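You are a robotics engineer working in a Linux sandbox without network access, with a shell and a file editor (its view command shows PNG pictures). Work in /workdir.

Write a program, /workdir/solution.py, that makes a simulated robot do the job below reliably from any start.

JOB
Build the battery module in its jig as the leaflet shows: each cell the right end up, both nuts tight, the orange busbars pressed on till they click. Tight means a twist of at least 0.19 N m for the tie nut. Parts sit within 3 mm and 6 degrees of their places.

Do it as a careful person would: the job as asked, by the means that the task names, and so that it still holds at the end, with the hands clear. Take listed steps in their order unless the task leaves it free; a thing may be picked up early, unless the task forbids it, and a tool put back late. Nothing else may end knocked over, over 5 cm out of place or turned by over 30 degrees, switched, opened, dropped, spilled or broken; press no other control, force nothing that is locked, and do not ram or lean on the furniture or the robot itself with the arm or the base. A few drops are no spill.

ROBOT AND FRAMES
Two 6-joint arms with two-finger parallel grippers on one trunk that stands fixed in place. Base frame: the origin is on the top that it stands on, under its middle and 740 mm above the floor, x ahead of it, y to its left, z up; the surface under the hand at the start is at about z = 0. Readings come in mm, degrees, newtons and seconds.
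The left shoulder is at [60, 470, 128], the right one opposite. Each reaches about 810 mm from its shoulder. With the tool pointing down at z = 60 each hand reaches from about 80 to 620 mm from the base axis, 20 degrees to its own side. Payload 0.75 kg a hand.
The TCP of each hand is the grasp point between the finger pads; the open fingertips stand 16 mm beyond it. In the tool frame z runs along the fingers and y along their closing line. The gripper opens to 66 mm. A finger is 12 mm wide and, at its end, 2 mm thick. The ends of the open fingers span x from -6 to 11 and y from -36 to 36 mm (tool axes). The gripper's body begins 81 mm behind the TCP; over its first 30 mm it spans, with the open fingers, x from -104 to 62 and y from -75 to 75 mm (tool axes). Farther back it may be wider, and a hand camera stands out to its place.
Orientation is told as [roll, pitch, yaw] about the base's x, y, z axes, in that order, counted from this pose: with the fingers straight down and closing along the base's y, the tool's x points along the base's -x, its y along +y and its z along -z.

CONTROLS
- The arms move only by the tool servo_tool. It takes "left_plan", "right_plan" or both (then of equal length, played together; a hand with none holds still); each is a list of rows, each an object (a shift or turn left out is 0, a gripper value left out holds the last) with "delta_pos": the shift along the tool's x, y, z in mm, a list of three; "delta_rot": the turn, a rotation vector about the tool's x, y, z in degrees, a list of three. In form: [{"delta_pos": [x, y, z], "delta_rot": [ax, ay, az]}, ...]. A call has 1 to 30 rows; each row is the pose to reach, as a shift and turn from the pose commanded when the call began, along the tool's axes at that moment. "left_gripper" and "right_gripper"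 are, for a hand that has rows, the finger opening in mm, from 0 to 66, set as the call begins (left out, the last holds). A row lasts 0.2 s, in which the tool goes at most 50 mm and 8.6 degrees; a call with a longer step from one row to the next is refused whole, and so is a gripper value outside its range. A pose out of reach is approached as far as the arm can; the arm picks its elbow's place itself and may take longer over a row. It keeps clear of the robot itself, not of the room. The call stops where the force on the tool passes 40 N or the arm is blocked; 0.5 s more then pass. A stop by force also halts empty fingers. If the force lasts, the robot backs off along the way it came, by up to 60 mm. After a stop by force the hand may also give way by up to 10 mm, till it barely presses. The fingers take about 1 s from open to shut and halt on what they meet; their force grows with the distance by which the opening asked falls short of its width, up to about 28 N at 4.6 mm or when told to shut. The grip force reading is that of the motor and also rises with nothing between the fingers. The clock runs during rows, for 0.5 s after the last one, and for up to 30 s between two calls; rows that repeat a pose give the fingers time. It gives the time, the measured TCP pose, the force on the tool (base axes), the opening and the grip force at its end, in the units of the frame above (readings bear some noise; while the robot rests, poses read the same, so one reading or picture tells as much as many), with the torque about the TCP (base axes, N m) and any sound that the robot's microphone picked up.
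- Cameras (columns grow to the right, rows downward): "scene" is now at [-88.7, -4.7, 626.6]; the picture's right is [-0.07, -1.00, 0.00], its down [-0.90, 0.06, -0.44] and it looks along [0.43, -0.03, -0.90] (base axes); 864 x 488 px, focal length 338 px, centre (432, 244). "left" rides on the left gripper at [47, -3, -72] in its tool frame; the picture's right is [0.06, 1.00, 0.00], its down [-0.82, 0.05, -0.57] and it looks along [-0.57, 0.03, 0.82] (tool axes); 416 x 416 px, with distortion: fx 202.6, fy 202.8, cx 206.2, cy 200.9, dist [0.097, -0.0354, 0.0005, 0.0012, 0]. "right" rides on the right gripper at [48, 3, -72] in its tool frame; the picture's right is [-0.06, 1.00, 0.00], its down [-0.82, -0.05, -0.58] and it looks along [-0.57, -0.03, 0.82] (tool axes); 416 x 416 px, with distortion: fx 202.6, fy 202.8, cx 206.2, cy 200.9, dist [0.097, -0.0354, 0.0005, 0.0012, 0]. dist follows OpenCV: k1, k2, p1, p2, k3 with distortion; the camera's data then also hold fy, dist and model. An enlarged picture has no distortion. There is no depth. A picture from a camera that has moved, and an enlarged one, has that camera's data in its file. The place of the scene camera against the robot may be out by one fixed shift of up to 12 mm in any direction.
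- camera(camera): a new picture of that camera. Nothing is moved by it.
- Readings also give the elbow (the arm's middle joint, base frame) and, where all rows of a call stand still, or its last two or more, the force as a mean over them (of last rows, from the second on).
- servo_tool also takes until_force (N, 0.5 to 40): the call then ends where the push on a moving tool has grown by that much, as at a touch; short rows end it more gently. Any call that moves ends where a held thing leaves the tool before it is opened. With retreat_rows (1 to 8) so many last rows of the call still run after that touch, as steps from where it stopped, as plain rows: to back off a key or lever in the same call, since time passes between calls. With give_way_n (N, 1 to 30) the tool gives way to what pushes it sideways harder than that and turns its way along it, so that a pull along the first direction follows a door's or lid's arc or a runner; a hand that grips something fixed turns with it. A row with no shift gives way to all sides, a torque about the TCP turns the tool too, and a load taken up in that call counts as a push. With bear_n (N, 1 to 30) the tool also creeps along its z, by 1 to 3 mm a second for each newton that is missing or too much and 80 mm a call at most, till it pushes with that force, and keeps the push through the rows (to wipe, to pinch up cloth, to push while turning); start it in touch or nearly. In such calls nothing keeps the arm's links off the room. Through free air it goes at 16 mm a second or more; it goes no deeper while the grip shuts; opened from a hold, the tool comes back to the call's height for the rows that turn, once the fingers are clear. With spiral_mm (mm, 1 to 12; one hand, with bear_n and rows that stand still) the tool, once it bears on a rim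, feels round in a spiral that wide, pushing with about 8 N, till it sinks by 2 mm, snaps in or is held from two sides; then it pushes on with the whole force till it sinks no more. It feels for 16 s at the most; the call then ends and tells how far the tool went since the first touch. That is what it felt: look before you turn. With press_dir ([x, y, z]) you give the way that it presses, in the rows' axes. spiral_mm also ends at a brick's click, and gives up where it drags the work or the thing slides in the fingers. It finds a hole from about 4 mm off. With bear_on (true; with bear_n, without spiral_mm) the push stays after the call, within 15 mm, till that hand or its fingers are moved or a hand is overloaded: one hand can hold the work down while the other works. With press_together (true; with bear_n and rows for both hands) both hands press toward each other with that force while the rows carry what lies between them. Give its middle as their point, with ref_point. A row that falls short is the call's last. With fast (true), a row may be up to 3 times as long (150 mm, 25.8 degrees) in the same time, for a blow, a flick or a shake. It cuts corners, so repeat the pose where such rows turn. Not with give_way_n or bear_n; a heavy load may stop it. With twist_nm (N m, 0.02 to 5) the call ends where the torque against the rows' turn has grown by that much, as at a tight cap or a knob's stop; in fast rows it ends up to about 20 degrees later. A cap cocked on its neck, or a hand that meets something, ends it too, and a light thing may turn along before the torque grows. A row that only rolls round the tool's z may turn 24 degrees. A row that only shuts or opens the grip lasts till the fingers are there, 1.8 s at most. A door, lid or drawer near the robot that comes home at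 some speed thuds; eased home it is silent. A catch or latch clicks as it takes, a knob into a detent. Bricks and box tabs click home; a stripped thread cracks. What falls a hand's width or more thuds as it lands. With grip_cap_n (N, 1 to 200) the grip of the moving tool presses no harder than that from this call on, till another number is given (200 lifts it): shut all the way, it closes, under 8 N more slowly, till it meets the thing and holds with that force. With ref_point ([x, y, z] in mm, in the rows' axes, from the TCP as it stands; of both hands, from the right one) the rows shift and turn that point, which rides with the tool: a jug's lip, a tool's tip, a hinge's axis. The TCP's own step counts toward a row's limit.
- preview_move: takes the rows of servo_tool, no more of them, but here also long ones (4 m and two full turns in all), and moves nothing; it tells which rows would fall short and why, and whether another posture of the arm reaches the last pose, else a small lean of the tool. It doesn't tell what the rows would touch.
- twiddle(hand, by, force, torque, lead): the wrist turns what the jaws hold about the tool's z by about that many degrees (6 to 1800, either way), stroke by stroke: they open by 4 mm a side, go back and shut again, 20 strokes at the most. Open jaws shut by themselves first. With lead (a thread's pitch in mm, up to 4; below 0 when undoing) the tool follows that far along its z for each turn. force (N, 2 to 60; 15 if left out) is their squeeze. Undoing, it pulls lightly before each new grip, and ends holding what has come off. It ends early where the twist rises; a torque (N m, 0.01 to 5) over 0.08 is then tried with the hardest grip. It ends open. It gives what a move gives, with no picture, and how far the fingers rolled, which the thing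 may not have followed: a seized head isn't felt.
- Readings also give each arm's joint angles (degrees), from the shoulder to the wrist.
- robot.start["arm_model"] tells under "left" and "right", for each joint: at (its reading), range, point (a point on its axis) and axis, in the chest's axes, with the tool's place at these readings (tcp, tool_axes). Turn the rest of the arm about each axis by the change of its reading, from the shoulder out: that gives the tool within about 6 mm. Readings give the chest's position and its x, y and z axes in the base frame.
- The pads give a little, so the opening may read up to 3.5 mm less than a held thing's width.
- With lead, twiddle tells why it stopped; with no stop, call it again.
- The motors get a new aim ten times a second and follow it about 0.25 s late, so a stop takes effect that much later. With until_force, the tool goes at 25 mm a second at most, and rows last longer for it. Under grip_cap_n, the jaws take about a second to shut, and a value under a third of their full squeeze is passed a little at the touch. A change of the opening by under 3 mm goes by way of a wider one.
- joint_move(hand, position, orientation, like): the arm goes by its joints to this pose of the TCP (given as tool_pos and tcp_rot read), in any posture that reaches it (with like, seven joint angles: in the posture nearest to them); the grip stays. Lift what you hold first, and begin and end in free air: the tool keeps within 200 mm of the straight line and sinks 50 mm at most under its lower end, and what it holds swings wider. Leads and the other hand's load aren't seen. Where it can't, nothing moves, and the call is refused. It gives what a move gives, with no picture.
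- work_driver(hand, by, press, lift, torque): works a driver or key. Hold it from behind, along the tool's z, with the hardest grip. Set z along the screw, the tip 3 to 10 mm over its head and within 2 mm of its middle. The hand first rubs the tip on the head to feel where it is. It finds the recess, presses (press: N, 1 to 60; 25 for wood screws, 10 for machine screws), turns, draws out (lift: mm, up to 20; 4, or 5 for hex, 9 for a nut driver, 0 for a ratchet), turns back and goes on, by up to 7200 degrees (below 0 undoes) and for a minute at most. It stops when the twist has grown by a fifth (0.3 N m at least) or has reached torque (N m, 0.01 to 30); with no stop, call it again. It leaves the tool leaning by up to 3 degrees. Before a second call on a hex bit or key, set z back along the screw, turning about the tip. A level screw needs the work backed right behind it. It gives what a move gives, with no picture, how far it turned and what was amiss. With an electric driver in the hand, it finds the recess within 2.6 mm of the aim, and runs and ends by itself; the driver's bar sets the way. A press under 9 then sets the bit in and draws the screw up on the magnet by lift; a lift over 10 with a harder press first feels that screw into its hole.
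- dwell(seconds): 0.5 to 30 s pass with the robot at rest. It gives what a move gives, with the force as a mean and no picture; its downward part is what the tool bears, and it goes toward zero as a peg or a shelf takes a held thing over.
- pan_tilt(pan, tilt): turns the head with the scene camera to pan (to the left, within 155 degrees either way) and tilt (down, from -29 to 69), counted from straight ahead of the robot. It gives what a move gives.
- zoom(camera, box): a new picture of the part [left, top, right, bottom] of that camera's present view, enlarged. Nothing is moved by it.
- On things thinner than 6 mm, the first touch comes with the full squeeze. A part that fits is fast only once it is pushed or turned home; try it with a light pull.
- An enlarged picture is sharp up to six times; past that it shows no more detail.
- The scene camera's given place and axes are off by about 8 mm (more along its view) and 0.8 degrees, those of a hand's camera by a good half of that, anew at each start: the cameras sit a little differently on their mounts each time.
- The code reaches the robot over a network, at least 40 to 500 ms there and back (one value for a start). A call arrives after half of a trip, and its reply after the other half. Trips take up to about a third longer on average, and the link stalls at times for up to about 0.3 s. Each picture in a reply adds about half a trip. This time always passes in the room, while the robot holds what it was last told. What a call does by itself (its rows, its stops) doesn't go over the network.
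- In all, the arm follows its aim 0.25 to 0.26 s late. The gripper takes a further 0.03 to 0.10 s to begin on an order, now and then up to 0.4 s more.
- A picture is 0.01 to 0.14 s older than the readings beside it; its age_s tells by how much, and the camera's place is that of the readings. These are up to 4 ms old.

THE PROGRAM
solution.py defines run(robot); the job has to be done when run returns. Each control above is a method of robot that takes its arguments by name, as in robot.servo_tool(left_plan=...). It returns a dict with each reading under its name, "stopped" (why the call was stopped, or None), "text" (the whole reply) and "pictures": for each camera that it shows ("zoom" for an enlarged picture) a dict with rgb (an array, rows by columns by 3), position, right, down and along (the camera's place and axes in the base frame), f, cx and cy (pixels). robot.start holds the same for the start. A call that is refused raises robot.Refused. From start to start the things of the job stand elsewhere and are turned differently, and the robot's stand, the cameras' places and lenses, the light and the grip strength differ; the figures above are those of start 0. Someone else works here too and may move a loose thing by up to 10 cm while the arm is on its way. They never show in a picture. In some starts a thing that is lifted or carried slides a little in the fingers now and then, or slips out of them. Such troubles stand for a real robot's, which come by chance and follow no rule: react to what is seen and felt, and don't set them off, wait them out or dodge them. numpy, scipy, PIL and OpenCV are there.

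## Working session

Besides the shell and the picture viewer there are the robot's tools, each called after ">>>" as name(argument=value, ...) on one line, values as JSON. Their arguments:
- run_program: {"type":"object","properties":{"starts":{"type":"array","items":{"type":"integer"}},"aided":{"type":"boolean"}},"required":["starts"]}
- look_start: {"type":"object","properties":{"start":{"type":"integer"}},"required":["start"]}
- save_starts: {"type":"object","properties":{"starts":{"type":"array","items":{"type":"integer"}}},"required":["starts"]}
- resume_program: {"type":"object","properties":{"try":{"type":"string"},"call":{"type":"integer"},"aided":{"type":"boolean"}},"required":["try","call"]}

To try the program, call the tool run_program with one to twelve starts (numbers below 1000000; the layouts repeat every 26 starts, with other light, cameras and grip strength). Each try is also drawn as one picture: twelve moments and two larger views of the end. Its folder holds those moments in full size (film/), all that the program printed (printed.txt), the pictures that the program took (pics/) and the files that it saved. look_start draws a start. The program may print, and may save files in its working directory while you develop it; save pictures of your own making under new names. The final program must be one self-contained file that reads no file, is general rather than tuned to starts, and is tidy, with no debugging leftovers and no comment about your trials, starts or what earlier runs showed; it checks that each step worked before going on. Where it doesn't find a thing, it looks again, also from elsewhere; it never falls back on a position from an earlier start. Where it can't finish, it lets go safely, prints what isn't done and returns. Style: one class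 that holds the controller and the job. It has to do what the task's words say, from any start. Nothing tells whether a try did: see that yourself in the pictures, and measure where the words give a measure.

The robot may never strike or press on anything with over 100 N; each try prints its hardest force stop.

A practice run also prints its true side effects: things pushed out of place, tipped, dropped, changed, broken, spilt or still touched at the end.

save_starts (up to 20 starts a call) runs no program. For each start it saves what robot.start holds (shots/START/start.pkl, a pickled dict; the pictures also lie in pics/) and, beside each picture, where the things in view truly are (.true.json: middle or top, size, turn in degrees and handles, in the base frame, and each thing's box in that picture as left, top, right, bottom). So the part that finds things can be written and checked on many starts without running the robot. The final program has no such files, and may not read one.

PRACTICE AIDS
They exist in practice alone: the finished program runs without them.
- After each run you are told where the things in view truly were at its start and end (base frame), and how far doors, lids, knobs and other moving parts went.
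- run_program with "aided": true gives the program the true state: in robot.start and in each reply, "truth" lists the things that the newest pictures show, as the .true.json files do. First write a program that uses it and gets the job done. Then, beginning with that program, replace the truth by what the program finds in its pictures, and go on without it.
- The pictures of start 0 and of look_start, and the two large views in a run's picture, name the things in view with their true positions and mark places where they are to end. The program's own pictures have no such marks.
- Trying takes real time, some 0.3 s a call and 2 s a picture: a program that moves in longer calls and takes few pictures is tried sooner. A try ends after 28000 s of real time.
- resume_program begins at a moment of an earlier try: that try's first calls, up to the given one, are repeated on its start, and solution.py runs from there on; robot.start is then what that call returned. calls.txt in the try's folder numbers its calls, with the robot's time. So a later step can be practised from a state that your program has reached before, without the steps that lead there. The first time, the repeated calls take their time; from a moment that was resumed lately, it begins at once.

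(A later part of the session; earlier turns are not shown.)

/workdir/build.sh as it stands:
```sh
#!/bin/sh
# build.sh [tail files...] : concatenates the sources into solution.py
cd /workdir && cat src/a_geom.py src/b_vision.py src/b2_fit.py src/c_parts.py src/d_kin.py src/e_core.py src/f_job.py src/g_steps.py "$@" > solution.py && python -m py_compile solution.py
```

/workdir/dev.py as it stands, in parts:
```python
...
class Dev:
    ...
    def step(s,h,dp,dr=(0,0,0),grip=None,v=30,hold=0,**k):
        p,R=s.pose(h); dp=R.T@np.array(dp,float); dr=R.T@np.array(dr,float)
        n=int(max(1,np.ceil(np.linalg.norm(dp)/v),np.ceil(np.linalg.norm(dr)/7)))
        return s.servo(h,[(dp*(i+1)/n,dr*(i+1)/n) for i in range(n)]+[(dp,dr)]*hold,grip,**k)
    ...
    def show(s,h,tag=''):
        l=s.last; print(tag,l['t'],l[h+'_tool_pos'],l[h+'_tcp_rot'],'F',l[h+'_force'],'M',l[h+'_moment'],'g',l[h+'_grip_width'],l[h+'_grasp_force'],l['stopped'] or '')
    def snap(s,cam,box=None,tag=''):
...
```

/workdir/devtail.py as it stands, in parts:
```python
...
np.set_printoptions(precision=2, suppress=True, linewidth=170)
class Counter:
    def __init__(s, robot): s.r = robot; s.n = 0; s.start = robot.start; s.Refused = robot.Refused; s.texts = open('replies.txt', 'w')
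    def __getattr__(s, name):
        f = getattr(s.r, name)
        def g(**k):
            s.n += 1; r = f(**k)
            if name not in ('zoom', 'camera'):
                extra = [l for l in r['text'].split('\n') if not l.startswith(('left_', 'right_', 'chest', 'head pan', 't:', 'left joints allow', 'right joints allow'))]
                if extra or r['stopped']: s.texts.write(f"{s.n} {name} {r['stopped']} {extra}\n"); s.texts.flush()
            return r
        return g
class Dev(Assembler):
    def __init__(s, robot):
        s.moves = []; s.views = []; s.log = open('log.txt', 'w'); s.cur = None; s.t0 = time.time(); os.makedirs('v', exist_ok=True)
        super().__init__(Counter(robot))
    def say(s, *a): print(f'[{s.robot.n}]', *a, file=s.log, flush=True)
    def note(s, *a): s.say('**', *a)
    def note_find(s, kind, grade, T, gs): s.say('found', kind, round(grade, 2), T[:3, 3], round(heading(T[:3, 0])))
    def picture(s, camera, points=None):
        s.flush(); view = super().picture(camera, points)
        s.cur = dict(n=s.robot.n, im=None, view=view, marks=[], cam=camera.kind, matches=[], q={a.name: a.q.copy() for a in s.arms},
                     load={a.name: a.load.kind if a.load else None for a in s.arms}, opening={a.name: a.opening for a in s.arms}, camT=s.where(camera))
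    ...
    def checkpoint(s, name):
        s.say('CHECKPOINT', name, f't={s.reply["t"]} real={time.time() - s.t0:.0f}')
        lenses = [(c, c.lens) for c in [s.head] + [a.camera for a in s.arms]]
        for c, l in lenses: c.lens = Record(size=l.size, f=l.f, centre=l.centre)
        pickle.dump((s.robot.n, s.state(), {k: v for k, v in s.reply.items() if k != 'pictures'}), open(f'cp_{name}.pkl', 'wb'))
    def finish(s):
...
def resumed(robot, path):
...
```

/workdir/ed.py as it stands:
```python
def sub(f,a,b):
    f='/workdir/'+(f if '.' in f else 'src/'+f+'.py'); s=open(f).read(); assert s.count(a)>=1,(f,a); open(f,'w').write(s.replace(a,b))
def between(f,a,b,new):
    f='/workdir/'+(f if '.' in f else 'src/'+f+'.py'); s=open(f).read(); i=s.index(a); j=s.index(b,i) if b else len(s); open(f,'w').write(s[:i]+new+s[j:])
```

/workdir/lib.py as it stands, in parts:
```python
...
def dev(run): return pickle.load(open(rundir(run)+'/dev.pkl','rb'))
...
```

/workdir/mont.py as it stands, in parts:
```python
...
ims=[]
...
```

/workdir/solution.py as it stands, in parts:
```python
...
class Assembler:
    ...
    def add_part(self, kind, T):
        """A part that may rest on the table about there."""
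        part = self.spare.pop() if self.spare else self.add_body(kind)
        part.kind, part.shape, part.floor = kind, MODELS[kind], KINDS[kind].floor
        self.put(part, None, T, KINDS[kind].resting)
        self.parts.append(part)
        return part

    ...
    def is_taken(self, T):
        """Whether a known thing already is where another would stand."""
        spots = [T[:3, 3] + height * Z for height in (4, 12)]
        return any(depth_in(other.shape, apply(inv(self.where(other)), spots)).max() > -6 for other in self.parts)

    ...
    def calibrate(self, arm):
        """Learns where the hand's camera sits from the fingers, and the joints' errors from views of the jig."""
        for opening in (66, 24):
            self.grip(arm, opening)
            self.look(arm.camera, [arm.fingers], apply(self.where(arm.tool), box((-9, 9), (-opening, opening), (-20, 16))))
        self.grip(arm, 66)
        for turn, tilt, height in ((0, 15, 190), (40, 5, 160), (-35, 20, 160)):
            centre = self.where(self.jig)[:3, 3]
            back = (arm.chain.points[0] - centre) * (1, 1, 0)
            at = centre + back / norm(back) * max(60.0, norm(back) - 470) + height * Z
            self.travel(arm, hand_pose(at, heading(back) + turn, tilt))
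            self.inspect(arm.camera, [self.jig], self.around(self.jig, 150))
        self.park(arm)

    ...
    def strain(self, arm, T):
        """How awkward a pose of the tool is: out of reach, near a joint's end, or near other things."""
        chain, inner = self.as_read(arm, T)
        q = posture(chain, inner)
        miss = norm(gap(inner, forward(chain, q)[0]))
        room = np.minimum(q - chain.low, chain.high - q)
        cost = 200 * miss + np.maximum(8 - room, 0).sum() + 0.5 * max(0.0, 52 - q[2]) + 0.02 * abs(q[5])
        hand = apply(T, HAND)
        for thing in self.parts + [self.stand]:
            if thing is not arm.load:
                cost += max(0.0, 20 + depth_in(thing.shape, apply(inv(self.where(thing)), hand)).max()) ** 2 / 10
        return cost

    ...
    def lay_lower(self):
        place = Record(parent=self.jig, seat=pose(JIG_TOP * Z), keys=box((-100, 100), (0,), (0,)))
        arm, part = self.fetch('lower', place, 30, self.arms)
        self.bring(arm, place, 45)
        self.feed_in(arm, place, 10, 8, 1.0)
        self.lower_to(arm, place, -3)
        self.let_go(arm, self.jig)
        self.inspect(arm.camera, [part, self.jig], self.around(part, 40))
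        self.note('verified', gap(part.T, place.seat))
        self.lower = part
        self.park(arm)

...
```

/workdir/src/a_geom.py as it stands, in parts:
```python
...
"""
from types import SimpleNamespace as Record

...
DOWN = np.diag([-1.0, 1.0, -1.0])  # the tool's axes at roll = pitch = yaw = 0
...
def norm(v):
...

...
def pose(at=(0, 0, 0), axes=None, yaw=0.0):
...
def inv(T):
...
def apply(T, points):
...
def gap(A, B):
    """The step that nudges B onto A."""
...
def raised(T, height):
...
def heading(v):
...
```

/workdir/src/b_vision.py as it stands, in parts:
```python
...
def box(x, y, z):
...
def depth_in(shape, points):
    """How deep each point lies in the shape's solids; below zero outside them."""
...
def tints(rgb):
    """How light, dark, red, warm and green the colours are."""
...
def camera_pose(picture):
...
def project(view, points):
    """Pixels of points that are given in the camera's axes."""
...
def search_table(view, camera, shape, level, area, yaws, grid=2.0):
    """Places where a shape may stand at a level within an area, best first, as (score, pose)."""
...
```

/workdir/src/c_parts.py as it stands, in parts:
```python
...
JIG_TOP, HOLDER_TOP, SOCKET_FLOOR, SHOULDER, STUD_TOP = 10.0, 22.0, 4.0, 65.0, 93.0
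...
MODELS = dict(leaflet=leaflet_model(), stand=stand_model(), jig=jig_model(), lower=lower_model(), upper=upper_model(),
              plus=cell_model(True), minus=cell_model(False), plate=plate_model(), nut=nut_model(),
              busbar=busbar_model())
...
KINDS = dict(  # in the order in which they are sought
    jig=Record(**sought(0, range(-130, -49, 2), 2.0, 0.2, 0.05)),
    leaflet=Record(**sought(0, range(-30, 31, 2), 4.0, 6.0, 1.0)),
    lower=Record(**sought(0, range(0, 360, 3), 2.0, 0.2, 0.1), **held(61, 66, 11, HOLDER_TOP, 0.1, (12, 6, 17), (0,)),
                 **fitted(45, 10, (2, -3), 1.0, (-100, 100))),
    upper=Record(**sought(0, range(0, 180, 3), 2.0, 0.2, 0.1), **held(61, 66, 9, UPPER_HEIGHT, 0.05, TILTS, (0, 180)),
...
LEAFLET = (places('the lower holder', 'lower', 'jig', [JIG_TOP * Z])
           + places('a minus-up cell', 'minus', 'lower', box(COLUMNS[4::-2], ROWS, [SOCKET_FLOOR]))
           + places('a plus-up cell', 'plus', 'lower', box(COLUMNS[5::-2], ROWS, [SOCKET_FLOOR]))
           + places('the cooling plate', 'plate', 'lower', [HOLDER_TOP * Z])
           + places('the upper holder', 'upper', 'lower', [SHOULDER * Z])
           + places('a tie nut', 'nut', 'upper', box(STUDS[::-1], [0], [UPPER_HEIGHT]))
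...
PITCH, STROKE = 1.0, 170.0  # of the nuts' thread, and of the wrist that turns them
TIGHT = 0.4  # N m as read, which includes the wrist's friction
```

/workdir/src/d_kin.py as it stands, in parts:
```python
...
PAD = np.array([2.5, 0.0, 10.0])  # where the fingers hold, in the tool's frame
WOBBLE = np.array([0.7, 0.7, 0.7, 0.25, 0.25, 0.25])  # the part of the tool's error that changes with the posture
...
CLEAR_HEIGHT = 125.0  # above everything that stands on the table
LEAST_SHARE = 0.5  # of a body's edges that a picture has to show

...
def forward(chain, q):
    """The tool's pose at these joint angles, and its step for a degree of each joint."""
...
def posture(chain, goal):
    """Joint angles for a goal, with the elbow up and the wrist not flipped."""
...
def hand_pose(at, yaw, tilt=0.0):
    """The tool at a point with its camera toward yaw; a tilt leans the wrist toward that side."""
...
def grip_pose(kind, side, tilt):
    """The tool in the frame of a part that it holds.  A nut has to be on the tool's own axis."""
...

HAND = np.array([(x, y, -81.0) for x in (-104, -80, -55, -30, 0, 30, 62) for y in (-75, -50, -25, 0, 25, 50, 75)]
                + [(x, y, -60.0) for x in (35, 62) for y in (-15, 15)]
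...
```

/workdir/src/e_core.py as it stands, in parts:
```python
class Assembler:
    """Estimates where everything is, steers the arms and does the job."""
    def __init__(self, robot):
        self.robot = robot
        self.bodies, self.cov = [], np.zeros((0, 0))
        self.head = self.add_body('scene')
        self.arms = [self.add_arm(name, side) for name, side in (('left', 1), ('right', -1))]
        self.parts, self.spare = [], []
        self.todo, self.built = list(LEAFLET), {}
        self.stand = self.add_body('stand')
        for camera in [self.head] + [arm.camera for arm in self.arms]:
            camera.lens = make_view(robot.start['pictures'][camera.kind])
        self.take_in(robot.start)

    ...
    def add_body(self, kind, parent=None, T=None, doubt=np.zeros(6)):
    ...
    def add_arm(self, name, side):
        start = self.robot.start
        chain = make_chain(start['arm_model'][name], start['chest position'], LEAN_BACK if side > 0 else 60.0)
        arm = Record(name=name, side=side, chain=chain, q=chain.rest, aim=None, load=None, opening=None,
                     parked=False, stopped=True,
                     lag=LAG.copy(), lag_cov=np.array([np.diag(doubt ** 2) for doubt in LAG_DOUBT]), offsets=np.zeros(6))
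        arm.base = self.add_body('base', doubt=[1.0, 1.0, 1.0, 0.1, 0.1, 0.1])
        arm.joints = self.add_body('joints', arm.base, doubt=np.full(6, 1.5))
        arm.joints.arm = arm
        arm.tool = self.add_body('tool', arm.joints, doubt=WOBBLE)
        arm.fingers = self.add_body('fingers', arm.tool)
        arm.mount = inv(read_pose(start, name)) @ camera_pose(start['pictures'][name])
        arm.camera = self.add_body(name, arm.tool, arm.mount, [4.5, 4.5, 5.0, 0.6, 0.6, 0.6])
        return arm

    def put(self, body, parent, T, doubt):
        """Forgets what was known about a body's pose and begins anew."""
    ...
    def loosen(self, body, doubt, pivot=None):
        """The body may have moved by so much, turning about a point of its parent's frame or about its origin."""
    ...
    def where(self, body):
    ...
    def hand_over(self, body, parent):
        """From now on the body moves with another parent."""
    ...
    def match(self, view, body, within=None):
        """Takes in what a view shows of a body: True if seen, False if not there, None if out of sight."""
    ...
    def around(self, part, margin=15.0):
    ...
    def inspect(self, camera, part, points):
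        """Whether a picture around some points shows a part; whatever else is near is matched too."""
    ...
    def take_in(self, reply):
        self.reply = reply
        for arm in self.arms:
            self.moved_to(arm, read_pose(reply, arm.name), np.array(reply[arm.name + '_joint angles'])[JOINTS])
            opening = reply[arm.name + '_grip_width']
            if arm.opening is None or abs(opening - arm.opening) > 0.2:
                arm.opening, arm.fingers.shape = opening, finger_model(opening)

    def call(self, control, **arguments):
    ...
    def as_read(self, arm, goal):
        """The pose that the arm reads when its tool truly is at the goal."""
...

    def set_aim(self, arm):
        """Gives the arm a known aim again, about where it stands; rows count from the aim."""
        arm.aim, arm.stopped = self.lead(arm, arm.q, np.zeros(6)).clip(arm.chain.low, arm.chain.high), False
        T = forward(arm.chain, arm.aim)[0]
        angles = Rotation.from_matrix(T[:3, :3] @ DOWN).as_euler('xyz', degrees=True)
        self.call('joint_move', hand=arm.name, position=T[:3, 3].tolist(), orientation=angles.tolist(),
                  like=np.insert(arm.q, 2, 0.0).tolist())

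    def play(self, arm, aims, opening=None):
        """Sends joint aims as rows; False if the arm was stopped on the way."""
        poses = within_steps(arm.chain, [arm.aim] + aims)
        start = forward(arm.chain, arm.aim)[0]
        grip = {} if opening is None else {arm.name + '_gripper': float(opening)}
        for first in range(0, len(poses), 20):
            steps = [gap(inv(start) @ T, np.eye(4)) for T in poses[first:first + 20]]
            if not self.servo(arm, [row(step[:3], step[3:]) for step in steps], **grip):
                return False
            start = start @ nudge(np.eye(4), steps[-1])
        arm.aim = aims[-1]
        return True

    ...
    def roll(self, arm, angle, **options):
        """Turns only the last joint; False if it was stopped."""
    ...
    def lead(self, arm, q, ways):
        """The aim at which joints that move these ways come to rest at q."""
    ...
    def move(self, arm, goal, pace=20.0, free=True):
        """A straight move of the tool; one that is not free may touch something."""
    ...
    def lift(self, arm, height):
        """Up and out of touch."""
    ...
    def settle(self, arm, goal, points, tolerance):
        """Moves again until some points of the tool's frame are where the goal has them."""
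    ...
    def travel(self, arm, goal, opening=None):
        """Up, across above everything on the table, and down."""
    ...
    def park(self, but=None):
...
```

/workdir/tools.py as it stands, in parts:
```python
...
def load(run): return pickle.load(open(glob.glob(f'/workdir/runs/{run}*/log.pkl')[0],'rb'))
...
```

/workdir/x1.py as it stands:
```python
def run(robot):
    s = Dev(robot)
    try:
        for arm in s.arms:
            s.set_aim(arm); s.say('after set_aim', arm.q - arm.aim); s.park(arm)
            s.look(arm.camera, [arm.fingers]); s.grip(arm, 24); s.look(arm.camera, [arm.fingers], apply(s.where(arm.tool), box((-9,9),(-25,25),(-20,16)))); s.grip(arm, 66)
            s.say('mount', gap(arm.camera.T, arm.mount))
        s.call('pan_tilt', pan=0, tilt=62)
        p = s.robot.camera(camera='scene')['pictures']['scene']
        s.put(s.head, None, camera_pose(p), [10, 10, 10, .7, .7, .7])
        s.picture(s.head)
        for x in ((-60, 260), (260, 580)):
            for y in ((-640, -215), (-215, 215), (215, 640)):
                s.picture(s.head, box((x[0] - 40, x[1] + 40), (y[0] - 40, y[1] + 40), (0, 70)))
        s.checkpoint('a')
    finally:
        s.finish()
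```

```bash
cd /workdir && python - <<'EOF'
from ed import *
between('e_core', "    def set_aim(", "    def play(", '''    def set_aim(self, arm):
        """Gives the arm a known aim again, about where it stands; rows count from the aim."""
        aim = self.lead(arm, arm.q, np.zeros(6)).clip(arm.chain.low, arm.chain.high)
        T = forward(arm.chain, aim)[0]
        angles = Rotation.from_matrix(T[:3, :3] @ DOWN).as_euler('xyz', degrees=True)
        self.call('joint_move', hand=arm.name, position=T[:3, 3].tolist(), orientation=angles.tolist(),
                  like=np.insert(arm.q, 2, 0.0).tolist())
        arm.aim, arm.stopped = aim, False

''')
sub('e_core', "self.parts, self.spare = [], []\n", "self.parts, self.spare, self.doubted = [], [], []\n")
sub('e_core', "q=chain.rest, aim=None,", "q=chain.rest, aim=chain.rest,")
sub('d_kin', "LEAST_SHARE = 0.5", "AWKWARD = 14.0  # a strain from which on a small part is first brought nearer\nTRIES = 6\nLEAST_SHARE = 0.5")
sub('a_geom', "from types import", "from collections import Counter\nfrom types import")
sub('devtail.py', "class Counter:", "class Tally:"); sub('devtail.py', "Counter(robot)", "Tally(robot)")
EOF
cat > src/f_job.py <<'EOF'

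    # ------------------------------------------------------------ finding the parts

    def aim_head(self, pan, tilt):
        self.call('pan_tilt', pan=pan, tilt=tilt)
        told = camera_pose(self.robot.camera(camera='scene')['pictures']['scene'])
        self.put(self.head, None, told, [10, 10, 10, 0.7, 0.7, 0.7])

    def add_part(self, kind, T):
        """A part that may rest on the table about there."""
        part = self.spare.pop() if self.spare else self.add_body(kind)
        part.kind, part.shape, part.floor = kind, MODELS[kind], KINDS[kind].floor
        self.put(part, None, T, KINDS[kind].resting)
        self.parts.append(part)
        return part

    def forget(self, part):
        self.parts.remove(part)
        self.spare.append(part)

    def loose(self, kind):
        return [part for part in self.parts if part.kind == kind and part.parent is None]

    def missing(self):
        """How many more of each kind have to be found."""
        wanted = Counter(['jig', 'leaflet'] + [place.kind for place in self.todo])
        return {kind: wanted[kind] - len(self.loose(kind)) for kind in KINDS if wanted[kind] > len(self.loose(kind))}

    def is_taken(self, T):
        """Whether a known thing already is where another would stand."""
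        spots = [T[:3, 3] + height * Z for height in (4, 12)]
        return any(depth_in(other.shape, apply(inv(self.where(other)), spots)).max() > -6 for other in self.parts)

    def find(self, kind, views):
        """Adds the best places for the missing parts of a kind in views of the table."""
        spec, count, spots, graded = KINDS[kind], self.missing().get(kind, 0), [], []
        for view, area in views if count else []:
            found = search_table(view, self.where(view.camera), MODELS[kind], spec.level, area, spec.yaws, spec.grid)
            spots += [(score - sum(norm(T[:3, 3] - spot) < 8 for spot in self.doubted), T, view)
                      for score, T in found if score > 0.3]
        for score, T, view in sorted(spots, key=lambda spot: -spot[0]):
            if len(graded) < 2 * count + 6 and not self.is_taken(T):
                part = self.add_part(kind, T)
                fit = self.fit(view, part, within=1.5 + spec.grid)
                graded += [(score + fit.share, T, view)] if fit and fit.good else []
                self.forget(part)
        for grade, T, view in sorted(graded, key=lambda spot: -spot[0]):
            if kind in self.missing() and not self.is_taken(T):
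                part = self.add_part(kind, T)
                self.note_find(kind, grade, T, [g[0] for g in graded])  #dev
                if not self.match(view, part, within=1.5 + spec.grid):
                    self.forget(part)

    def area_view(self, x, y):
        """An enlarged scene picture of an area of the table, with that area."""
        return self.picture(self.head, box(np.add(x, (-90, 90)), np.add(y, (-60, 60)), (0,))), (x, y)

    def survey(self):
        """Checks where the loose parts are and finds the missing ones, with the hands' cameras if need be."""
        self.park()
        views = [self.area_view(x, y) for x in ((-80, 150), (150, 380), (380, 620))
                 for y in ((-660, -220), (-220, 220), (220, 660))]
        for part in [part for kind in KINDS if kind != 'jig' for part in self.loose(kind)]:
            fits = [self.fit(view, part) for view, _ in views]
            if any(fits) and not any(fit.good for fit in fits if fit):
                self.forget(part)
        for kind in self.missing():
            if kind == 'minus' and self.loose('plus'):  # their tray shows them best in a picture of its own
                spots = np.array([self.where(cell)[:2, 3] for cell in self.loose('plus')])
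                x, y = np.c_[spots.min(0) - 60, spots.max(0) + 60]
                views.insert(0, (self.picture(self.head, box(x, y, (20, 74))), (x, y)))
            self.find(kind, views)
        for arm in self.arms:
            for x, y in ((380, 330), (330, 90), (150, 200)):
                if set(self.missing()) - {'leaflet'}:
                    self.look_from_above(arm, x, y * arm.side)
        self.park()

    def look_from_above(self, arm, x, y):
        """Looks for the missing parts with a hand's camera."""
        self.park(but=arm)
        self.travel(arm, hand_pose((x, y, 230), heading((x, y) - arm.chain.points[0, :2]), 0), 66)
        view = self.picture(arm.camera)
        for part in list(self.parts):
            self.match(view, part)
        for kind in self.missing():
            self.find(kind, [(view, ((x - 220, x + 220), (y - 220, y + 220)))])

    def bare_spots(self):
        """Points in front of the robot around which the scene camera shows nothing but table."""
        self.park()
        view, (x, y) = self.area_view((40, 460), (-330, 330))
        grid = np.stack(np.meshgrid(np.arange(*x, 2.0), np.arange(*y, 2.0), [0.0], indexing='ij'), -1)[:, :, 0]
        u = project(view, apply(inv(self.where(self.head)), grid)).astype(np.float32)
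        flat = cv2.remap(view.tints[..., 1:], u[..., 0], u[..., 1], cv2.INTER_LINEAR)
        unlike = abs(flat - np.median(flat, axis=(0, 1))) * (0.4, 1, 1, 1) > 0.15
        edge = abs(flat - cv2.blur(flat, (5, 5))) > 0.06
        room = 2 * cv2.distanceTransform(np.pad(~(unlike | edge).any(2), 1).astype(np.uint8), cv2.DIST_L2, 5)
        return grid[::12, ::12][room[1:-1:12, 1:-1:12] > 34]

    def calibrate(self, arm):
        """Learns where the hand's camera sits from the fingers, and the joints' errors from views of the jig."""
        for opening in (24, 66):
            self.grip(arm, opening)
            tips = apply(self.where(arm.tool), box((-9, 9), (-opening, opening), (-20, 16)))
            self.match(self.picture(arm.camera, tips), arm.fingers)
        jig = self.built['jig']
        for turn, tilt, height in ((0, 15, 190), (40, 5, 160), (-35, 20, 160)):
            centre = self.where(jig)[:3, 3]
            back = (arm.chain.points[0] - centre) * (1, 1, 0)
            at = centre + back / norm(back) * max(60.0, norm(back) - 470) + height * Z
            self.travel(arm, hand_pose(at, heading(back) + turn, tilt))
            self.inspect(arm.camera, jig, self.around(jig, 150))
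        self.park()
EOF
cat > src/g_steps.py <<'EOF'

    # ------------------------------------------------------------ taking a part

    def strain(self, arm, T):
        """How awkward a pose of the tool is: out of reach, near a joint's end, or near other things."""
        chain, inner = self.as_read(arm, T)
        q = posture(chain, inner)
        miss = norm(gap(inner, forward(chain, q)[0]))
        room = np.minimum(q - chain.low, chain.high - q)
        cost = 200 * miss + np.maximum(8 - room, 0).sum() + 0.5 * max(0.0, 52 - q[2]) + 0.02 * abs(q[5])
        hand = apply(T, HAND)
        for thing in self.parts + [self.stand]:
            if thing is not arm.load:
                cost += max(0.0, 20 + depth_in(thing.shape, apply(inv(self.where(thing)), hand)).max()) ** 2 / 10
        return cost

    def grips_for(self, place):
        """Strain, arm and grip for each way of lowering a part into a place, the handiest first."""
        spec, seat, options = KINDS[place.kind], self.seat(place), []
        for arm in self.arms:
            for side in (0, 180):
                for tilt in spec.tilts:
                    grip = grip_pose(place.kind, side, tilt)
                    cost = max(self.strain(arm, raised(seat, height) @ grip) for height in (0, spec.mouth + 15))
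                    options.append((cost + 0.5 * abs(tilt - spec.tilts[0]), arm, grip))
        return sorted(options, key=lambda option: option[0])

    def choose(self, part, grips):
        """The one of these grips that is best also for picking the part up, and from which side."""
        above, best = raised(self.where(part), 30), Record(cost=np.inf)
        for cost, arm, grip in grips:
            for spin in KINDS[part.kind].spins if cost < best.cost - 3 else ():
                total = cost + self.strain(arm, above @ pose(yaw=spin) @ grip)
                if total < best.cost:
                    best = Record(cost=total, arm=arm, grip=grip, spin=spin)
        self.note('choice', part.kind, best.arm.name, round(best.cost, 1), round(grips[0][0], 1), best.spin, gap(best.grip, pose(axes=DOWN)))  #dev
        return best

    def fetch(self, place):
        """Takes a part for a place, by way of the table if the arm that suits the place cannot reach it."""
        if not self.loose(place.kind):
            raise RuntimeError('none was found')
        part = min(self.loose(place.kind), key=lambda other: norm(gap(self.where(other), self.seat(place))[:3]))
        grips = self.grips_for(place)
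        choice = self.choose(part, grips)
        if choice.cost > grips[0][0] + AWKWARD and is_small(part):
            far = [(0.0, arm, grip_pose(part.kind, 0, 20)) for arm in self.arms]
            self.put_aside(self.take(part, self.choose(part, far)), taker=grips[0][1])
            choice = self.choose(part, grips)
        return self.take(part, choice)

    def spot(self, arm, part):
        """Makes sure that a loose part still is where it was, or very near."""
        for doubt in ([0.5, 0.5, 0, 0, 0, 0.5], [5.0, 5.0, 2.0, 0, 0, 5.0]):
            self.loosen(part, np.multiply(doubt, [1, 1, 1, 1, 1, len(KINDS[part.kind].yaws) > 1]))
            if self.inspect(arm.camera, part, self.around(part, 35)):
                return
        self.doubted.append(self.where(part)[:3, 3])
        self.forget(part)
        raise RuntimeError('it is not where it was seen')

    def take(self, part, choice):
        """Grips a part and lifts it; gives the arm that holds it."""
        arm, spec = choice.arm, KINDS[part.kind]
        part.T = part.T @ pose(yaw=choice.spin)
        low = spec.top - spec.pad + 14

        def goal(height):
            return raised(self.where(part) @ choice.grip, height)
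        self.park(but=arm)
        self.travel(arm, goal(low + 45), spec.opening)
        self.spot(arm, part)
        self.move(arm, goal(low))
        self.spot(arm, part)
        self.settle(arm, goal(low), box((0,), (-30, 30), (16,)), 1.0)
        self.move(arm, goal(0), 6.0, free=False)
        self.settle(arm, goal(0), [16 * Z], 1.0)
        self.grip(arm, 0)
        self.note('gripped', arm.opening, self.reply[arm.name + '_grasp_force'], gap(self.where(arm.tool), goal(0)))  #dev
        if part.T[2, 3] < JIG_TOP - 2:
            part.home = part.T
        arm.load, part.floor = part, -99.0
        self.hand_over(part, arm.tool)
        self.loosen(part, [0.7, 1.2, 0.7, 1.2, 1.2, 1.2], PAD)
        self.lift(arm, 45)
        self.check_load(arm)
        return arm

    def holds(self, arm):
        width = KINDS[arm.load.kind].width
        return width - 5 < arm.opening < width + 2

    def check_load(self, arm, place=None):
        """Measures anew how the load sits in the fingers, where it may have slid, and where its place is."""
        part = arm.load
        if not self.holds(arm):
            raise RuntimeError('it is not in the hand')
        points = self.around(part)
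        if place:
            points = np.vstack([points, apply(self.seat(place), box((-40, 40), (-40, 40), (20,)))])
        for doubt in ([0.3, 0.1, 0.3, 0.15, 0.7, 0.15], [4.0, 0.3, 4.0, 0.7, 8.0, 0.7]):
            self.loosen(part, doubt, PAD)
            seen = self.inspect(arm.camera, part, points)
            if part.kind == 'plate' and place:  # the hand's camera sees it only end-on
                seen = self.inspect(self.head, part, np.vstack([points, self.around(self.built['jig'])]))
            if seen:
                self.note('in hand', gap(part.T, pose(axes=DOWN)), arm.opening)  #dev
                return
        raise RuntimeError('it sits badly in the hand')

    # ------------------------------------------------------------ setting it down

    def seat(self, place):
        return self.where(self.built[place.on]) @ place.seat

    def misfit(self, part, place):
        """How far the ends of a part's underside are from their places: sideways and upward."""
        keys = KINDS[part.kind].keys
        misses = apply(inv(self.seat(place)) @ self.where(part), keys) - keys
        return np.linalg.norm(misses[:, :2], axis=1).max(), misses[:, 2].max()

    def over(self, arm, seat, height):
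        """The tool's pose that holds its load so high over a seat."""
        return raised(seat, height) @ inv(arm.load.T)

    def line_up(self, arm, place, height, tolerance):
        self.check_load(arm, place)
        goal = self.over(arm, self.seat(place), height)
        if self.strain(arm, goal) > 150:
            raise RuntimeError('it has turned too far in the hand')
        self.settle(arm, goal, apply(arm.load.T, KINDS[place.kind].keys), tolerance)

    def feed_in(self, arm, place):
        """Lowers the load into its place; where it catches, lifts it and aims anew."""
        spec = KINDS[place.kind]
        self.travel(arm, self.over(arm, self.seat(place), spec.approach))
        self.line_up(arm, place, spec.approach, 2.5)
        for _ in range(TRIES):
            self.move(arm, self.over(arm, self.seat(place), spec.mouth + 4), 10.0, free=False)
            self.line_up(arm, place, spec.mouth + 4, spec.play)
            if self.press_on(arm, place) if place.kind == 'busbar' else self.slide_in(arm, place):
                return
            self.lift(arm, max(0.0, spec.mouth + 4 - self.misfit(arm.load, place)[1]) + 2)
        raise RuntimeError('it catches on its way in')

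    def slide_in(self, arm, place):
        """Whether the load goes all the way down."""
        spec = KINDS[place.kind]
        for height in spec.stages:
            self.move(arm, self.over(arm, self.seat(place), height), 4.0, free=False)
            if len(spec.keys) > 1 or not self.holds(arm):  # a long part that catches at one end turns in the fingers
                self.check_load(arm, place)
            self.note('lowered', height, gap(inv(self.seat(place)) @ self.where(arm.load), np.eye(4)))  #dev
            if self.misfit(arm.load, place)[1] > max(height, spec.rest) + 3.5:
                return False
        return True

    def press_on(self, arm, place):
        """Whether the load clicks on; after the click it gets one more push."""
        for height in KINDS[place.kind].stages:
            self.move(arm, self.over(arm, self.seat(place), height), 4.0, free=False)
            self.note('pressed', height, gap(inv(self.seat(place)) @ self.where(arm.load), np.eye(4)))  #dev
            if self.clicked:
                self.move(arm, self.over(arm, self.seat(place), height - 7), 4.0, free=False)
                self.lift(arm, 0.0)
                return True
        return False

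    def release(self, arm, parent):
        part = arm.load
        self.grip(arm, min(66.0, KINDS[part.kind].width + (4 if part.kind == 'plate' else 6)))
        self.hand_over(part, parent)
        self.loosen(part, [1.0, 1.0, 1.5, 1.0, 1.0, 1.0])
        self.loosen(arm.tool, 0.5 * WOBBLE)
        arm.load = None

    def put_aside(self, arm, taker=None):
        """Stands the load on the table: a big part where it lay, a small one where the taker can reach it."""
        part = arm.load

        def toward(other, spot):
            return heading(other.chain.points[0] - spot)

        def cost(seat):
            taking = taker and self.strain(taker, hand_pose(seat[:3, 3] + 30 * Z, toward(taker, seat[:3, 3])))
            return self.strain(arm, self.over(arm, seat, 0)) + (taking or 0.0)
        seats = [pose(spot, yaw=toward(arm, spot) - heading(part.T[0, :3])) for spot in self.bare_spots()
                 ] if is_small(part) else []
        seat = min(seats or [part.home, part.home @ pose(yaw=180)], key=cost)
        self.note('aside', seat[:3, 3], cost(seat), len(seats))  #dev
        self.travel(arm, self.over(arm, seat, 25))
        self.match(self.picture(arm.camera, self.around(part)), part)
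        self.settle(arm, self.over(arm, seat, 25), [part.T[:3, 3]], 2.0)
        self.move(arm, self.over(arm, seat, -4), 5.0, free=False)
        self.release(arm, None)
        self.put(part, None, pose(part.T[:3, 3] * (1, 1, 0) + seat[2, 3] * Z, seat[:3, :3]), [3, 3, 0.2, 0.2, 0.2, 2])
        self.lift(arm, 45)

    # ------------------------------------------------------------ the nuts

    def screw_down(self, arm, nut, place):
        """Turns a nut that sits on its stud, stroke by stroke, until it is tight."""
        spec, end = KINDS['nut'], min(arm.aim[5], -5.0) + STROKE
        self.put(nut, nut.parent, raised(place.seat, spec.rest), [0.2, 0.2, 0.7, 0.2, 0.2, 0.0])
        for _ in range(int(2 * spec.rest / PITCH * 360 / STROKE)):
            self.grip(arm, spec.opening)
            self.roll(arm, end - STROKE - arm.aim[5])
            self.loosen(nut, [0, 0, 0.4, 0, 0, 0])
            self.inspect(arm.camera, nut, self.around(nut, 50))
            height = self.misfit(nut, place)[1]
            self.note('nut', gap(nut.T, place.seat))  #dev
            T = self.where(arm.tool)
            self.settle(arm, self.where(nut) @ grip_pose('nut', heading(self.where(nut)[:3, :3].T @ T[:3, 0]), 0), [10 * Z], 1.0)
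            self.grip(arm, 0)
            if abs(arm.opening - spec.width) > 5:
                raise RuntimeError('the fingers miss the nut')
            if height > spec.rest - 1.2:  # until the thread has taken
                self.lift(arm, -2.0)
            if self.roll(arm, STROKE, twist_nm=0.2):
                nut.T = raised(nut.T, -min(max(height, 0.0), PITCH * STROKE / 360))
            elif self.tighten(arm):
                self.grip(arm, spec.opening)
                return
        raise RuntimeError('the nut does not get tight')

    def tighten(self, arm):
        """Turns on in small steps; True once the twist is high enough, or levels off well above what is needed."""
        twists = []
        while len(twists) < 10 and max(twists, default=0.0) < TIGHT:
            self.roll(arm, 2.0)
            twists.append(-forward(arm.chain, arm.q)[0][:3, 2] @ self.reply[arm.name + '_moment'])
        self.note('twists', np.array(twists))  #dev
        return max(twists) > 0.8 * TIGHT

    # ------------------------------------------------------------ the job

    def confirm(self, arm, part, place):
        """Looks whether a part that was let go sits in its place."""
        for doubt in (0.0, 4.0):
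            self.loosen(part, doubt * np.ones(6))
            seen = not arm.parked and self.inspect(arm.camera, part, self.around(part, 40))
            if not (seen and place.kind in ('plus', 'minus')):
                self.park()
                seen = self.inspect(self.head, part, self.around(self.built['jig'], 40)) or seen
            if seen:
                sideways, upward = self.misfit(part, place)
                self.note('verified', place.kind, gap(part.T, place.seat), round(sideways, 1), round(upward, 1))  #dev
                if sideways < 4.5 and upward < 3.0:
                    return
                self.hand_over(part, None)
                raise RuntimeError('it does not sit in its place')
        self.forget(part)
        raise RuntimeError('it is not seen in its place')

    def install(self, place):
        """One try at a step of the leaflet."""
        arm = self.fetch(place)
        part, self.clicked = arm.load, False
        self.feed_in(arm, place)
        self.release(arm, self.built[place.on])
        if place.kind == 'plate':  # it drops the last bit, since the fingers do not fit between the cells
            part.T = raised(part.T, -self.misfit(part, place)[1])
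        if place.kind == 'nut':
            self.screw_down(arm, part, place)
        self.lift(arm, 45)
        self.confirm(arm, part, place)
        self.built[place.kind] = part

    def empty_hands(self):
        for arm in self.arms:
            if arm.load and self.holds(arm):
                self.put_aside(arm)
            elif not arm.parked:
                if arm.load:
                    self.forget(arm.load)
                    arm.load = None
                self.grip(arm, min(66.0, arm.opening + 10))
                self.lift(arm, 30)
        self.park()

    def set_up(self):
        self.aim_head(0, 62)
        self.survey()
        if not self.loose('jig'):
            raise RuntimeError('the jig was not found')
        self.built['jig'] = self.loose('jig')[0]
        for arm in self.arms:
            self.calibrate(arm)

    def persist(self, name, step):
        """Tries a step until it works, each time anew with empty hands and a fresh look at the table."""
        for attempt in range(TRIES):
            try:
                if attempt:
                    self.empty_hands()
                    self.survey()
                step()
                return True
            except (RuntimeError, self.robot.Refused) as mishap:
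                print(f'Trouble with {name}: {mishap}.')
                self.note('MISHAP', name, mishap)  #dev
        return False

    def build(self):
        if self.built or self.persist('the jig', self.set_up):
            while self.todo and self.persist(self.todo[0].name, lambda: self.install(self.todo[0])):
                self.todo.pop(0)
                self.checkpoint(str(len(LEAFLET) - len(self.todo)))  #dev
        self.persist('clearing the hands', self.empty_hands)
        print('Not done: ' + ', '.join(place.name for place in self.todo) if self.todo else 'The module is built.')


def run(robot):
    Assembler(robot).build()
EOF
python - <<'EOF'
import sys; sys.path.insert(0,'/workdir')
from ed import *
sub('d_kin', "HAND = np", '''def is_small(part):
    return np.ptp(part.shape.corners[:, 0]) < 60


HAND = np''')
sub('e_core', """        self.reply = reply
""", """        self.reply = reply
        self.clicked |= any(word in reply['text'].partition('heard')[2] for word in ('snap', 'click'))
""")
sub('e_core', "self.todo, self.built = list(LEAFLET), {}", "self.todo, self.built, self.clicked = list(LEAFLET), {}, False")
sub('devtail.py', "s.say('CHECKPOINT', name, f't={s.reply[\"t\"]} real={time.time() - s.t0:.0f}')", "s.say('CHECKPOINT', name, f't={s.reply[\"t\"]} real={time.time() - s.t0:.0f}')")
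EOF
cat > x2.py <<'EOF'
def run(robot):
    s = Dev(robot)
    try:
        s.build()
    finally:
        s.finish()
EOF
cat > x3.py <<'EOF'
def run(robot):
    s = resumed(robot, '/workdir/runs/018_start1/cp_upper.pkl')
    s.todo = LEAFLET[15:]; s.built = dict(jig=s.jig, lower=s.lower, upper=s.upper); s.clicked = False; s.doubted = []
    for a in s.arms: a.parked = True; a.stopped = False
    for n in s.loose('nut'): s.loosen(n, [3, 3, 0, 0, 0, 0])
    try:
        s.build()
    finally:
        s.finish()
EOF
./build.sh devtail.py x3.py; ls shots/1 shots/1/pics; python mont.py 4 0.45 shots/{0,2,3,4,5,6,7,8,9,10,11,12}/pics/*scene.png
```

```text
shots/1:
pics
start.pkl

shots/1/pics:
000_left.json
000_left.png
000_left.true.json
000_right.json
000_right.png
000_right.true.json
000_scene.json
000_scene.png
000_scene.true.json
```

View /workdir/pics/m.png

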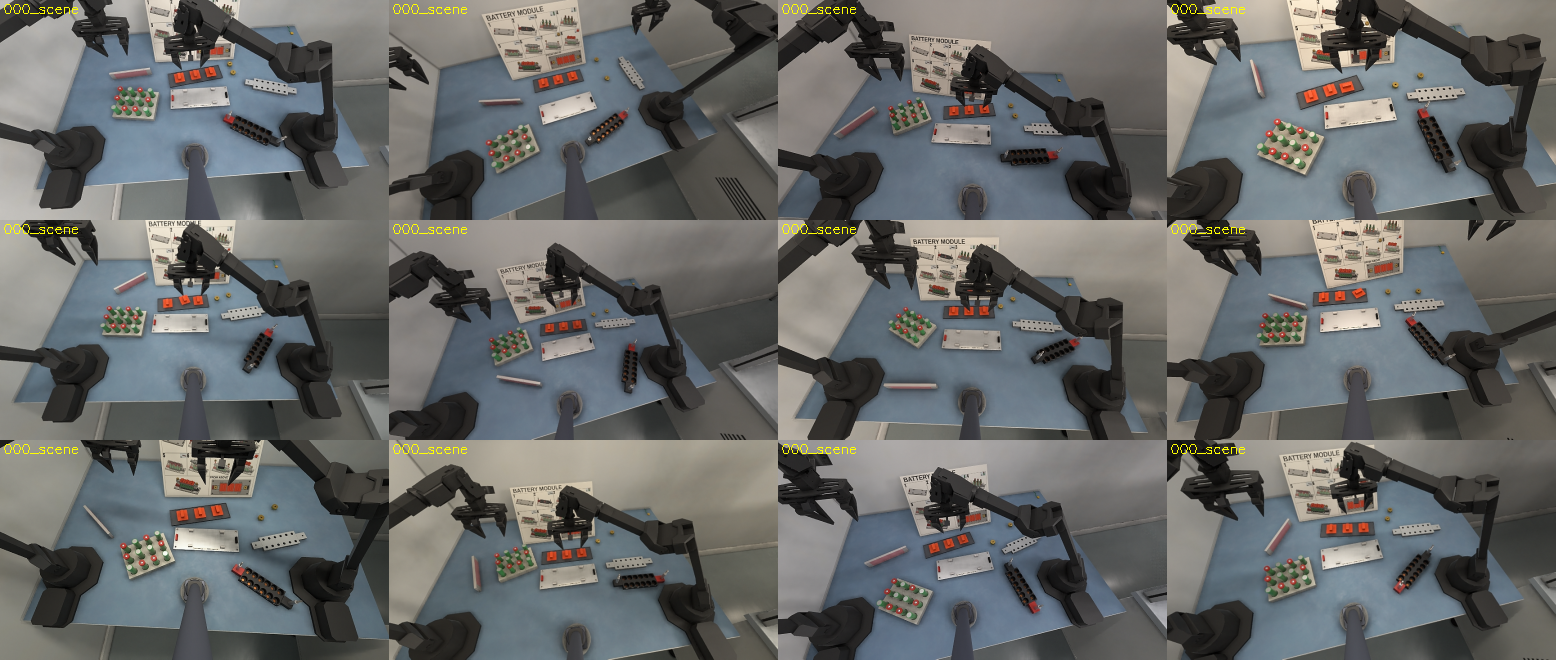

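>>> resume_program(try="018_start1", call=399)

```text
start 1: the program ran to its end; ended at 1125 s after 302 calls; force stops 0; side effects: none; picture: runs/026_start1/film.png
truly, at the start (base frame, mm): lower cell holder middle [86.0, -235.0, 47.0], turned -106.0 degrees; cooling plate middle [115.0, 138.0, 21.0], turned -82.0 degrees; upper cell holder middle [308.0, -268.0, 7.0], turned 109.0 degrees; module cell middle [397.0, 362.0, 39.0], turned -77.0 degrees; module cell middle [342.0, 395.0, 39.0], turned -30.0 degrees; module cell middle [362.0, 309.0, 39.0], turned 17.0 degrees; module cell middle [431.0, 415.0, 39.0], turned 64.0 degrees; module cell middle [461.0, 287.0, 39.0], turned 111.0 degrees; module cell middle [371.0, 266.0, 39.0], turned 158.0 degrees; module cell middle [416.0, 276.0, 39.0], turned -155.0 degrees; module cell middle [352.0, 352.0, 39.0], turned -108.0 degrees; module cell middle [406.0, 319.0, 39.0], turned -61.0 degrees; module cell middle [441.0, 372.0, 39.0], turned -14.0 degrees; module cell middle [387.0, 405.0, 39.0], turned 33.0 degrees; module cell middle [451.0, 329.0, 39.0], turned 80.0 degrees; insulated busbar middle [408.0, 143.0, 17.0], turned -91.0 degrees
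truly, at the end (base frame, mm): lower cell holder middle [272.0, 60.0, 57.0], turned -90.0 degrees; cooling plate middle [272.0, 61.0, 53.0], turned -90.0 degrees; upper cell holder middle [272.0, 60.0, 82.0], turned 90.0 degrees; module cell middle [254.0, 125.0, 49.0], turned -3.0 degrees; module cell middle [254.0, 72.0, 49.0], turned 39.0 degrees; module cell middle [254.0, 21.0, 49.0], turned 110.0 degrees; module cell middle [254.0, -6.0, 49.0], turned 134.0 degrees; module cell middle [254.0, 47.0, 49.0], turned -179.0 degrees; module cell middle [254.0, 98.0, 49.0], turned -36.0 degrees; insulated busbar middle [408.0, 143.0, 17.0], turned -91.0 degrees; insulated busbar middle [407.0, 63.0, 17.0], turned -91.0 degrees; insulated busbar middle [406.0, -17.0, 17.0], turned -91.0 degrees; tie nut middle [271.0, -46.0, 97.0], turned -97.0 degrees; tie nut middle [272.0, 166.0, 103.0], turned -68.0 degrees; graded cell tray middle [402.0, 341.0, 12.0], turned -77.0 degrees; busbar tray middle [407.0, 63.0, 4.0], turned -91.0 degrees
Trouble with a tie nut: the left arm did not get where it was sent.
Trouble with a tie nut: none was found.
Trouble with a tie nut: none was found.
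Trouble with a tie nut: none was found.
Trouble with a tie nut: none was found.
Trouble with a tie nut: none was found.
Not done: a tie nut, a busbar, a busbar, a busbar
calls 701 t=1125.1 real=397 cpu=21
```

```bash
cd /workdir && cat > lg.sh <<'EOF'
#!/bin/sh
# lg.sh run [from] [to] : compact log
f=$(ls -d /workdir/runs/$1* | head -1)/log.txt
awk -v a=${2:-0} -v b=${3:-99999} '{n=substr($1,2)+0; if(n>=a&&n<=b)print}' $f | cut -c1-175
EOF
chmod +x lg.sh; ./lg.sh 026 | grep '\*\*\|CHECK' | grep -v "in hand" | head -60; cat runs/026_start1/replies.txt | cut -c1-200
```

```text
[399] ** choice nut right 0.6 0.6 220 [  0.   0.  21.   0.   0. 180.]
[406] ** gripped 24.9 26.4 [-0.05 -0.23 -1.26 -0.01  0.09  0.2 ]
[413] ** lowered 3 [ 0.04 -0.74  5.53 -0.15 -0.03 -0.14]
[417] ** nut [ 0.1  -0.09  6.07  0.03 -0.01 -0.  ]
[424] ** nut [ 0.18 -0.09  5.77  0.09 -0.01 -0.  ]
[432] ** nut [ 0.26 -0.09  5.45  0.13 -0.02 -0.  ]
[440] ** nut [ 0.29 -0.11  4.94  0.15 -0.04  0.  ]
[447] ** nut [ 0.33 -0.13  4.5   0.18 -0.03  0.  ]
[457] ** nut [ 0.34 -0.13  3.84  0.22 -0.03 -0.  ]
[462] ** nut [ 0.37 -0.14  3.44  0.27 -0.02 -0.  ]
[468] ** nut [ 0.4  -0.14  3.01  0.3  -0.01 -0.  ]
[473] ** nut [ 0.41 -0.15  2.55  0.34 -0.   -0.  ]
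[479] ** nut [ 0.42 -0.14  2.15  0.37  0.   -0.  ]
[485] ** nut [ 0.44 -0.13  1.59  0.4   0.02 -0.  ]
[490] ** nut [ 0.47 -0.13  1.02  0.43  0.02 -0.  ]
[496] ** nut [ 0.47 -0.13  0.5   0.44  0.03 -0.  ]
[504] ** twists [0.27 0.3  0.33 0.32 0.41]
[511] ** verified nut [ 0.48 -0.16  0.66  0.38  0.06 -0.  ] 0.5 0.7
[511] CHECKPOINT 16 t=793.4 real=176
[511] ** choice nut right 5654.7 0.7 320 [ 0.  0. 21.  0.  0. -0.]
[511] ** choice nut right 0.2 0.0 200 [  3.42  -0.    20.4   31.26  -0.   177.27]
[517] ** gripped 25.0 26.2 [-0.72 -0.59 -2.67 -0.21  0.18  0.06]
[521] ** aside [136. -66.   0.] 0.05155406058280053 213
[527] ** choice nut left 0.7 0.7 20 [ 0.  0. 21.  0.  0. -0.]
[540] ** gripped 24.8 25.7 [-0.71 -1.23  0.69 -0.06  0.32 -0.06]
[550] ** lowered 3 [ 0.67 -0.13  6.76 -0.13  0.19 -0.13]
[554] ** nut [-0.2  -0.04  6.37 -0.01  0.05  0.  ]
[561] ** nut [-0.34 -0.15  6.45 -0.08  0.02 -0.  ]
[562] ** MISHAP a tie nut the left arm did not get where it was sent
[593] ** MISHAP a tie nut none was found
[620] ** MISHAP a tie nut none was found
[647] ** MISHAP a tie nut none was found
[674] ** MISHAP a tie nut none was found
[701] ** MISHAP a tie nut none was found
499 servo_tool stopped in row 10 (right hand): the torque grew by the amount asked; the commanded pose is now the measured one ['stopped in row 10 (right hand): the torque grew by the amount asked; th
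558 servo_tool None ['left hand out of reach, approached as far as the arm can: row 8 (row 8: joint 6 at its end (1 is at the shoulder); short by 1.0 mm and 13.0 degrees)']
```

```bash
cd /workdir && ./lg.sh 026 540 566 | grep -v "sees \(plus\|minus\|busbar\|jig\|lower\|upper\|plate\)"; python - <<'EOF'
from lib import *
D=dev('026')
for m in D['moves']:
    if 548<m['n']<564: print(m['n'],m['q'],m['goal'],m['aim'])
EOF
sed -n '/^55[0-9] \|^56[0-3] /p' runs/026_start1/calls.txt | head; ls runs/026_start1/v | sed -n '25,40p' | tr '\n' ' '
```

```text
[540] ** gripped 24.8 25.7 [-0.71 -1.23  0.69 -0.06  0.32 -0.06]
[541] l move (contact) to [135.1 -59.9  64. ] err=[-0.1   1.11 -3.01  0.41 -0.01  0.06] F=[-0.3, 0.5, -5.5] g=24.8 
[542]    l sees nut33 ok n=44 share=0.86 surp=2.4 step=[-0.61 -1.93  0.34  0.3  -0.44  0.67]
[542] ** in hand [-0.65  0.12 21.35 -0.8   0.21 -0.73] 24.8
[543] l move to [273.2 165.1 147.4] err=[ 0.03 -1.66 -2.62  0.46  0.24  0.04] F=[3.6, -7.2, 0.6] g=24.8 
[544]    l sees nut33 ok n=45 share=0.82 surp=2.9 step=[-0.14 -0.09  0.82  1.53 -0.36  2.23]
[544] ** in hand [-0.66  0.04 20.63 -1.13  1.7  -2.95] 24.8
[545] l move (contact) to [274.2 166.8 127.4] err=[ 0.73 -0.39  0.72  0.43 -0.03 -0.13] F=[1.0, -0.9, 3.1] g=24.8 
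[546]    l sees nut33 ok n=45 share=0.90 surp=1.2 step=[-0.16 -0.29 -0.13 -0.61  0.42 -0.78]
[546] ** in hand [-0.93 -0.06 20.76 -0.73  1.1  -2.18] 24.8
[547] l move to [274.1 166.4 126.6] err=[ 0.77 -0.95 -0.23  0.09  0.14  0.14] F=[-2.4, 5.2, -1.6] g=24.8 
[548] l move to [273.9 166.5 126.7] err=[ 0.57 -0.85 -0.13  0.19  0.13 -0.16] F=[3.3, -3.0, -2.5] g=24.8 
[549] l move to [273.4 166.9 127.3] err=[ 0.07 -0.45  0.47 -0.13 -0.05  0.24] F=[5.4, -7.0, -0.4] g=24.8 
[550] l move (contact) to [273.3 166.6 115.6] err=[-0.08 -0.69  3.77  0.2   0.12 -0.1 ] F=[0.6, -0.7, 15.0] g=24.8 
[550] ** lowered 3 [ 0.67 -0.13  6.76 -0.13  0.19 -0.13]
[554]    l sees nut33 ok n=54 share=0.86 surp=2.1 step=[ 0.11  0.97  0.86  0.13  0.04 -0.  ]
[554] ** nut [-0.2  -0.04  6.37 -0.01  0.05  0.  ]
[555] l move to [273.1 165.7 116.3] err=[ 0.16 -0.62  0.74  0.14 -0.14 -0.01] F=[-3.3, 6.2, -2.2] g=38.6 
[557] l move (contact) to [273.1 165.7 116.2] err=[ 0.11  0.01  1.9   0.01  0.1  -0.09] F=[-0.6, -0.2, 10.0] g=24.2 
[561]    l sees nut33 ok n=55 share=0.81 surp=1.9 step=[-0.5   0.46  1.52 -0.02  0.23 -0.  ]
[561] ** nut [-0.34 -0.15  6.45 -0.08  0.02 -0.  ]
[562] l move to [273.7 168.  115.3] err=[ 0.89  1.44 -0.34  0.34 -1.58 34.73] F=[0.3, -0.1, -5.3] g=38.6 
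[562] ** MISHAP a tie nut the left arm did not get where it was sent
[564] l move (contact) to [271.2 167.7 146.4] err=[-1.57  0.47  0.39  0.   -1.31 34.89] F=[0.7, -0.2, -4.2] g=48.5 
[566] l move to [331.5 441.  231.9] err=[ 0.5   1.16  1.86  0.03 -0.1   0.11] F=[1.7, -0.1, -0.7] g=48.5 
549 [ 54.76   4.73 103.69   0.24  70.66 -38.86] [ 54.74   4.76 103.74   0.21  70.71 -39.11] [ 54.71   2.89 103.35   0.2   70.76 -38.87]
550 [ 54.82   5.7  104.78   0.21  68.95 -39.2 ] [ 54.74   5.73 105.53   0.24  67.95 -39.18] [ 54.69   5.53 105.16   0.22  68.02 -39.49]
555 [ 55.61   5.92 104.32  -1.28  69.5  -37.89] [ 55.47   5.85 104.57  -1.06  69.29 -38.1 ] [ 55.63   5.65 103.48  -1.23  69.75 -37.93]
557 [ 55.6    6.02 104.21  -1.26  69.65 -37.91] [ 55.66   6.1  104.5   -1.34  69.23 -37.73] [ 55.59   5.88 104.19  -1.29  69.25 -37.85]
562 [ 56.15   5.99 104.4   -2.73  69.81  31.68] [ 55.53   5.79 104.56  -1.04  69.33  -4.26] [ 55.28   3.9  103.53  -0.83  69.73  -4.62]
550 862.7 s servo_tool
551 865.3 s servo_tool
552 866.7 s servo_tool
553 867.6 s servo_tool
554 867.7 s zoom
555 869.0 s servo_tool
556 870.8 s servo_tool
557 872.0 s servo_tool
558 874.2 s servo_tool
559 876.4 s servo_tool
0524.jpg 0532.jpg 0534.jpg 0542.jpg 0544.jpg 0546.jpg 0554.jpg 0561.jpg 0567.jpg 0568.jpg 0569.jpg 0570.jpg 0571.jpg 0572.jpg 0573.jpg 0574.jpg 
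```

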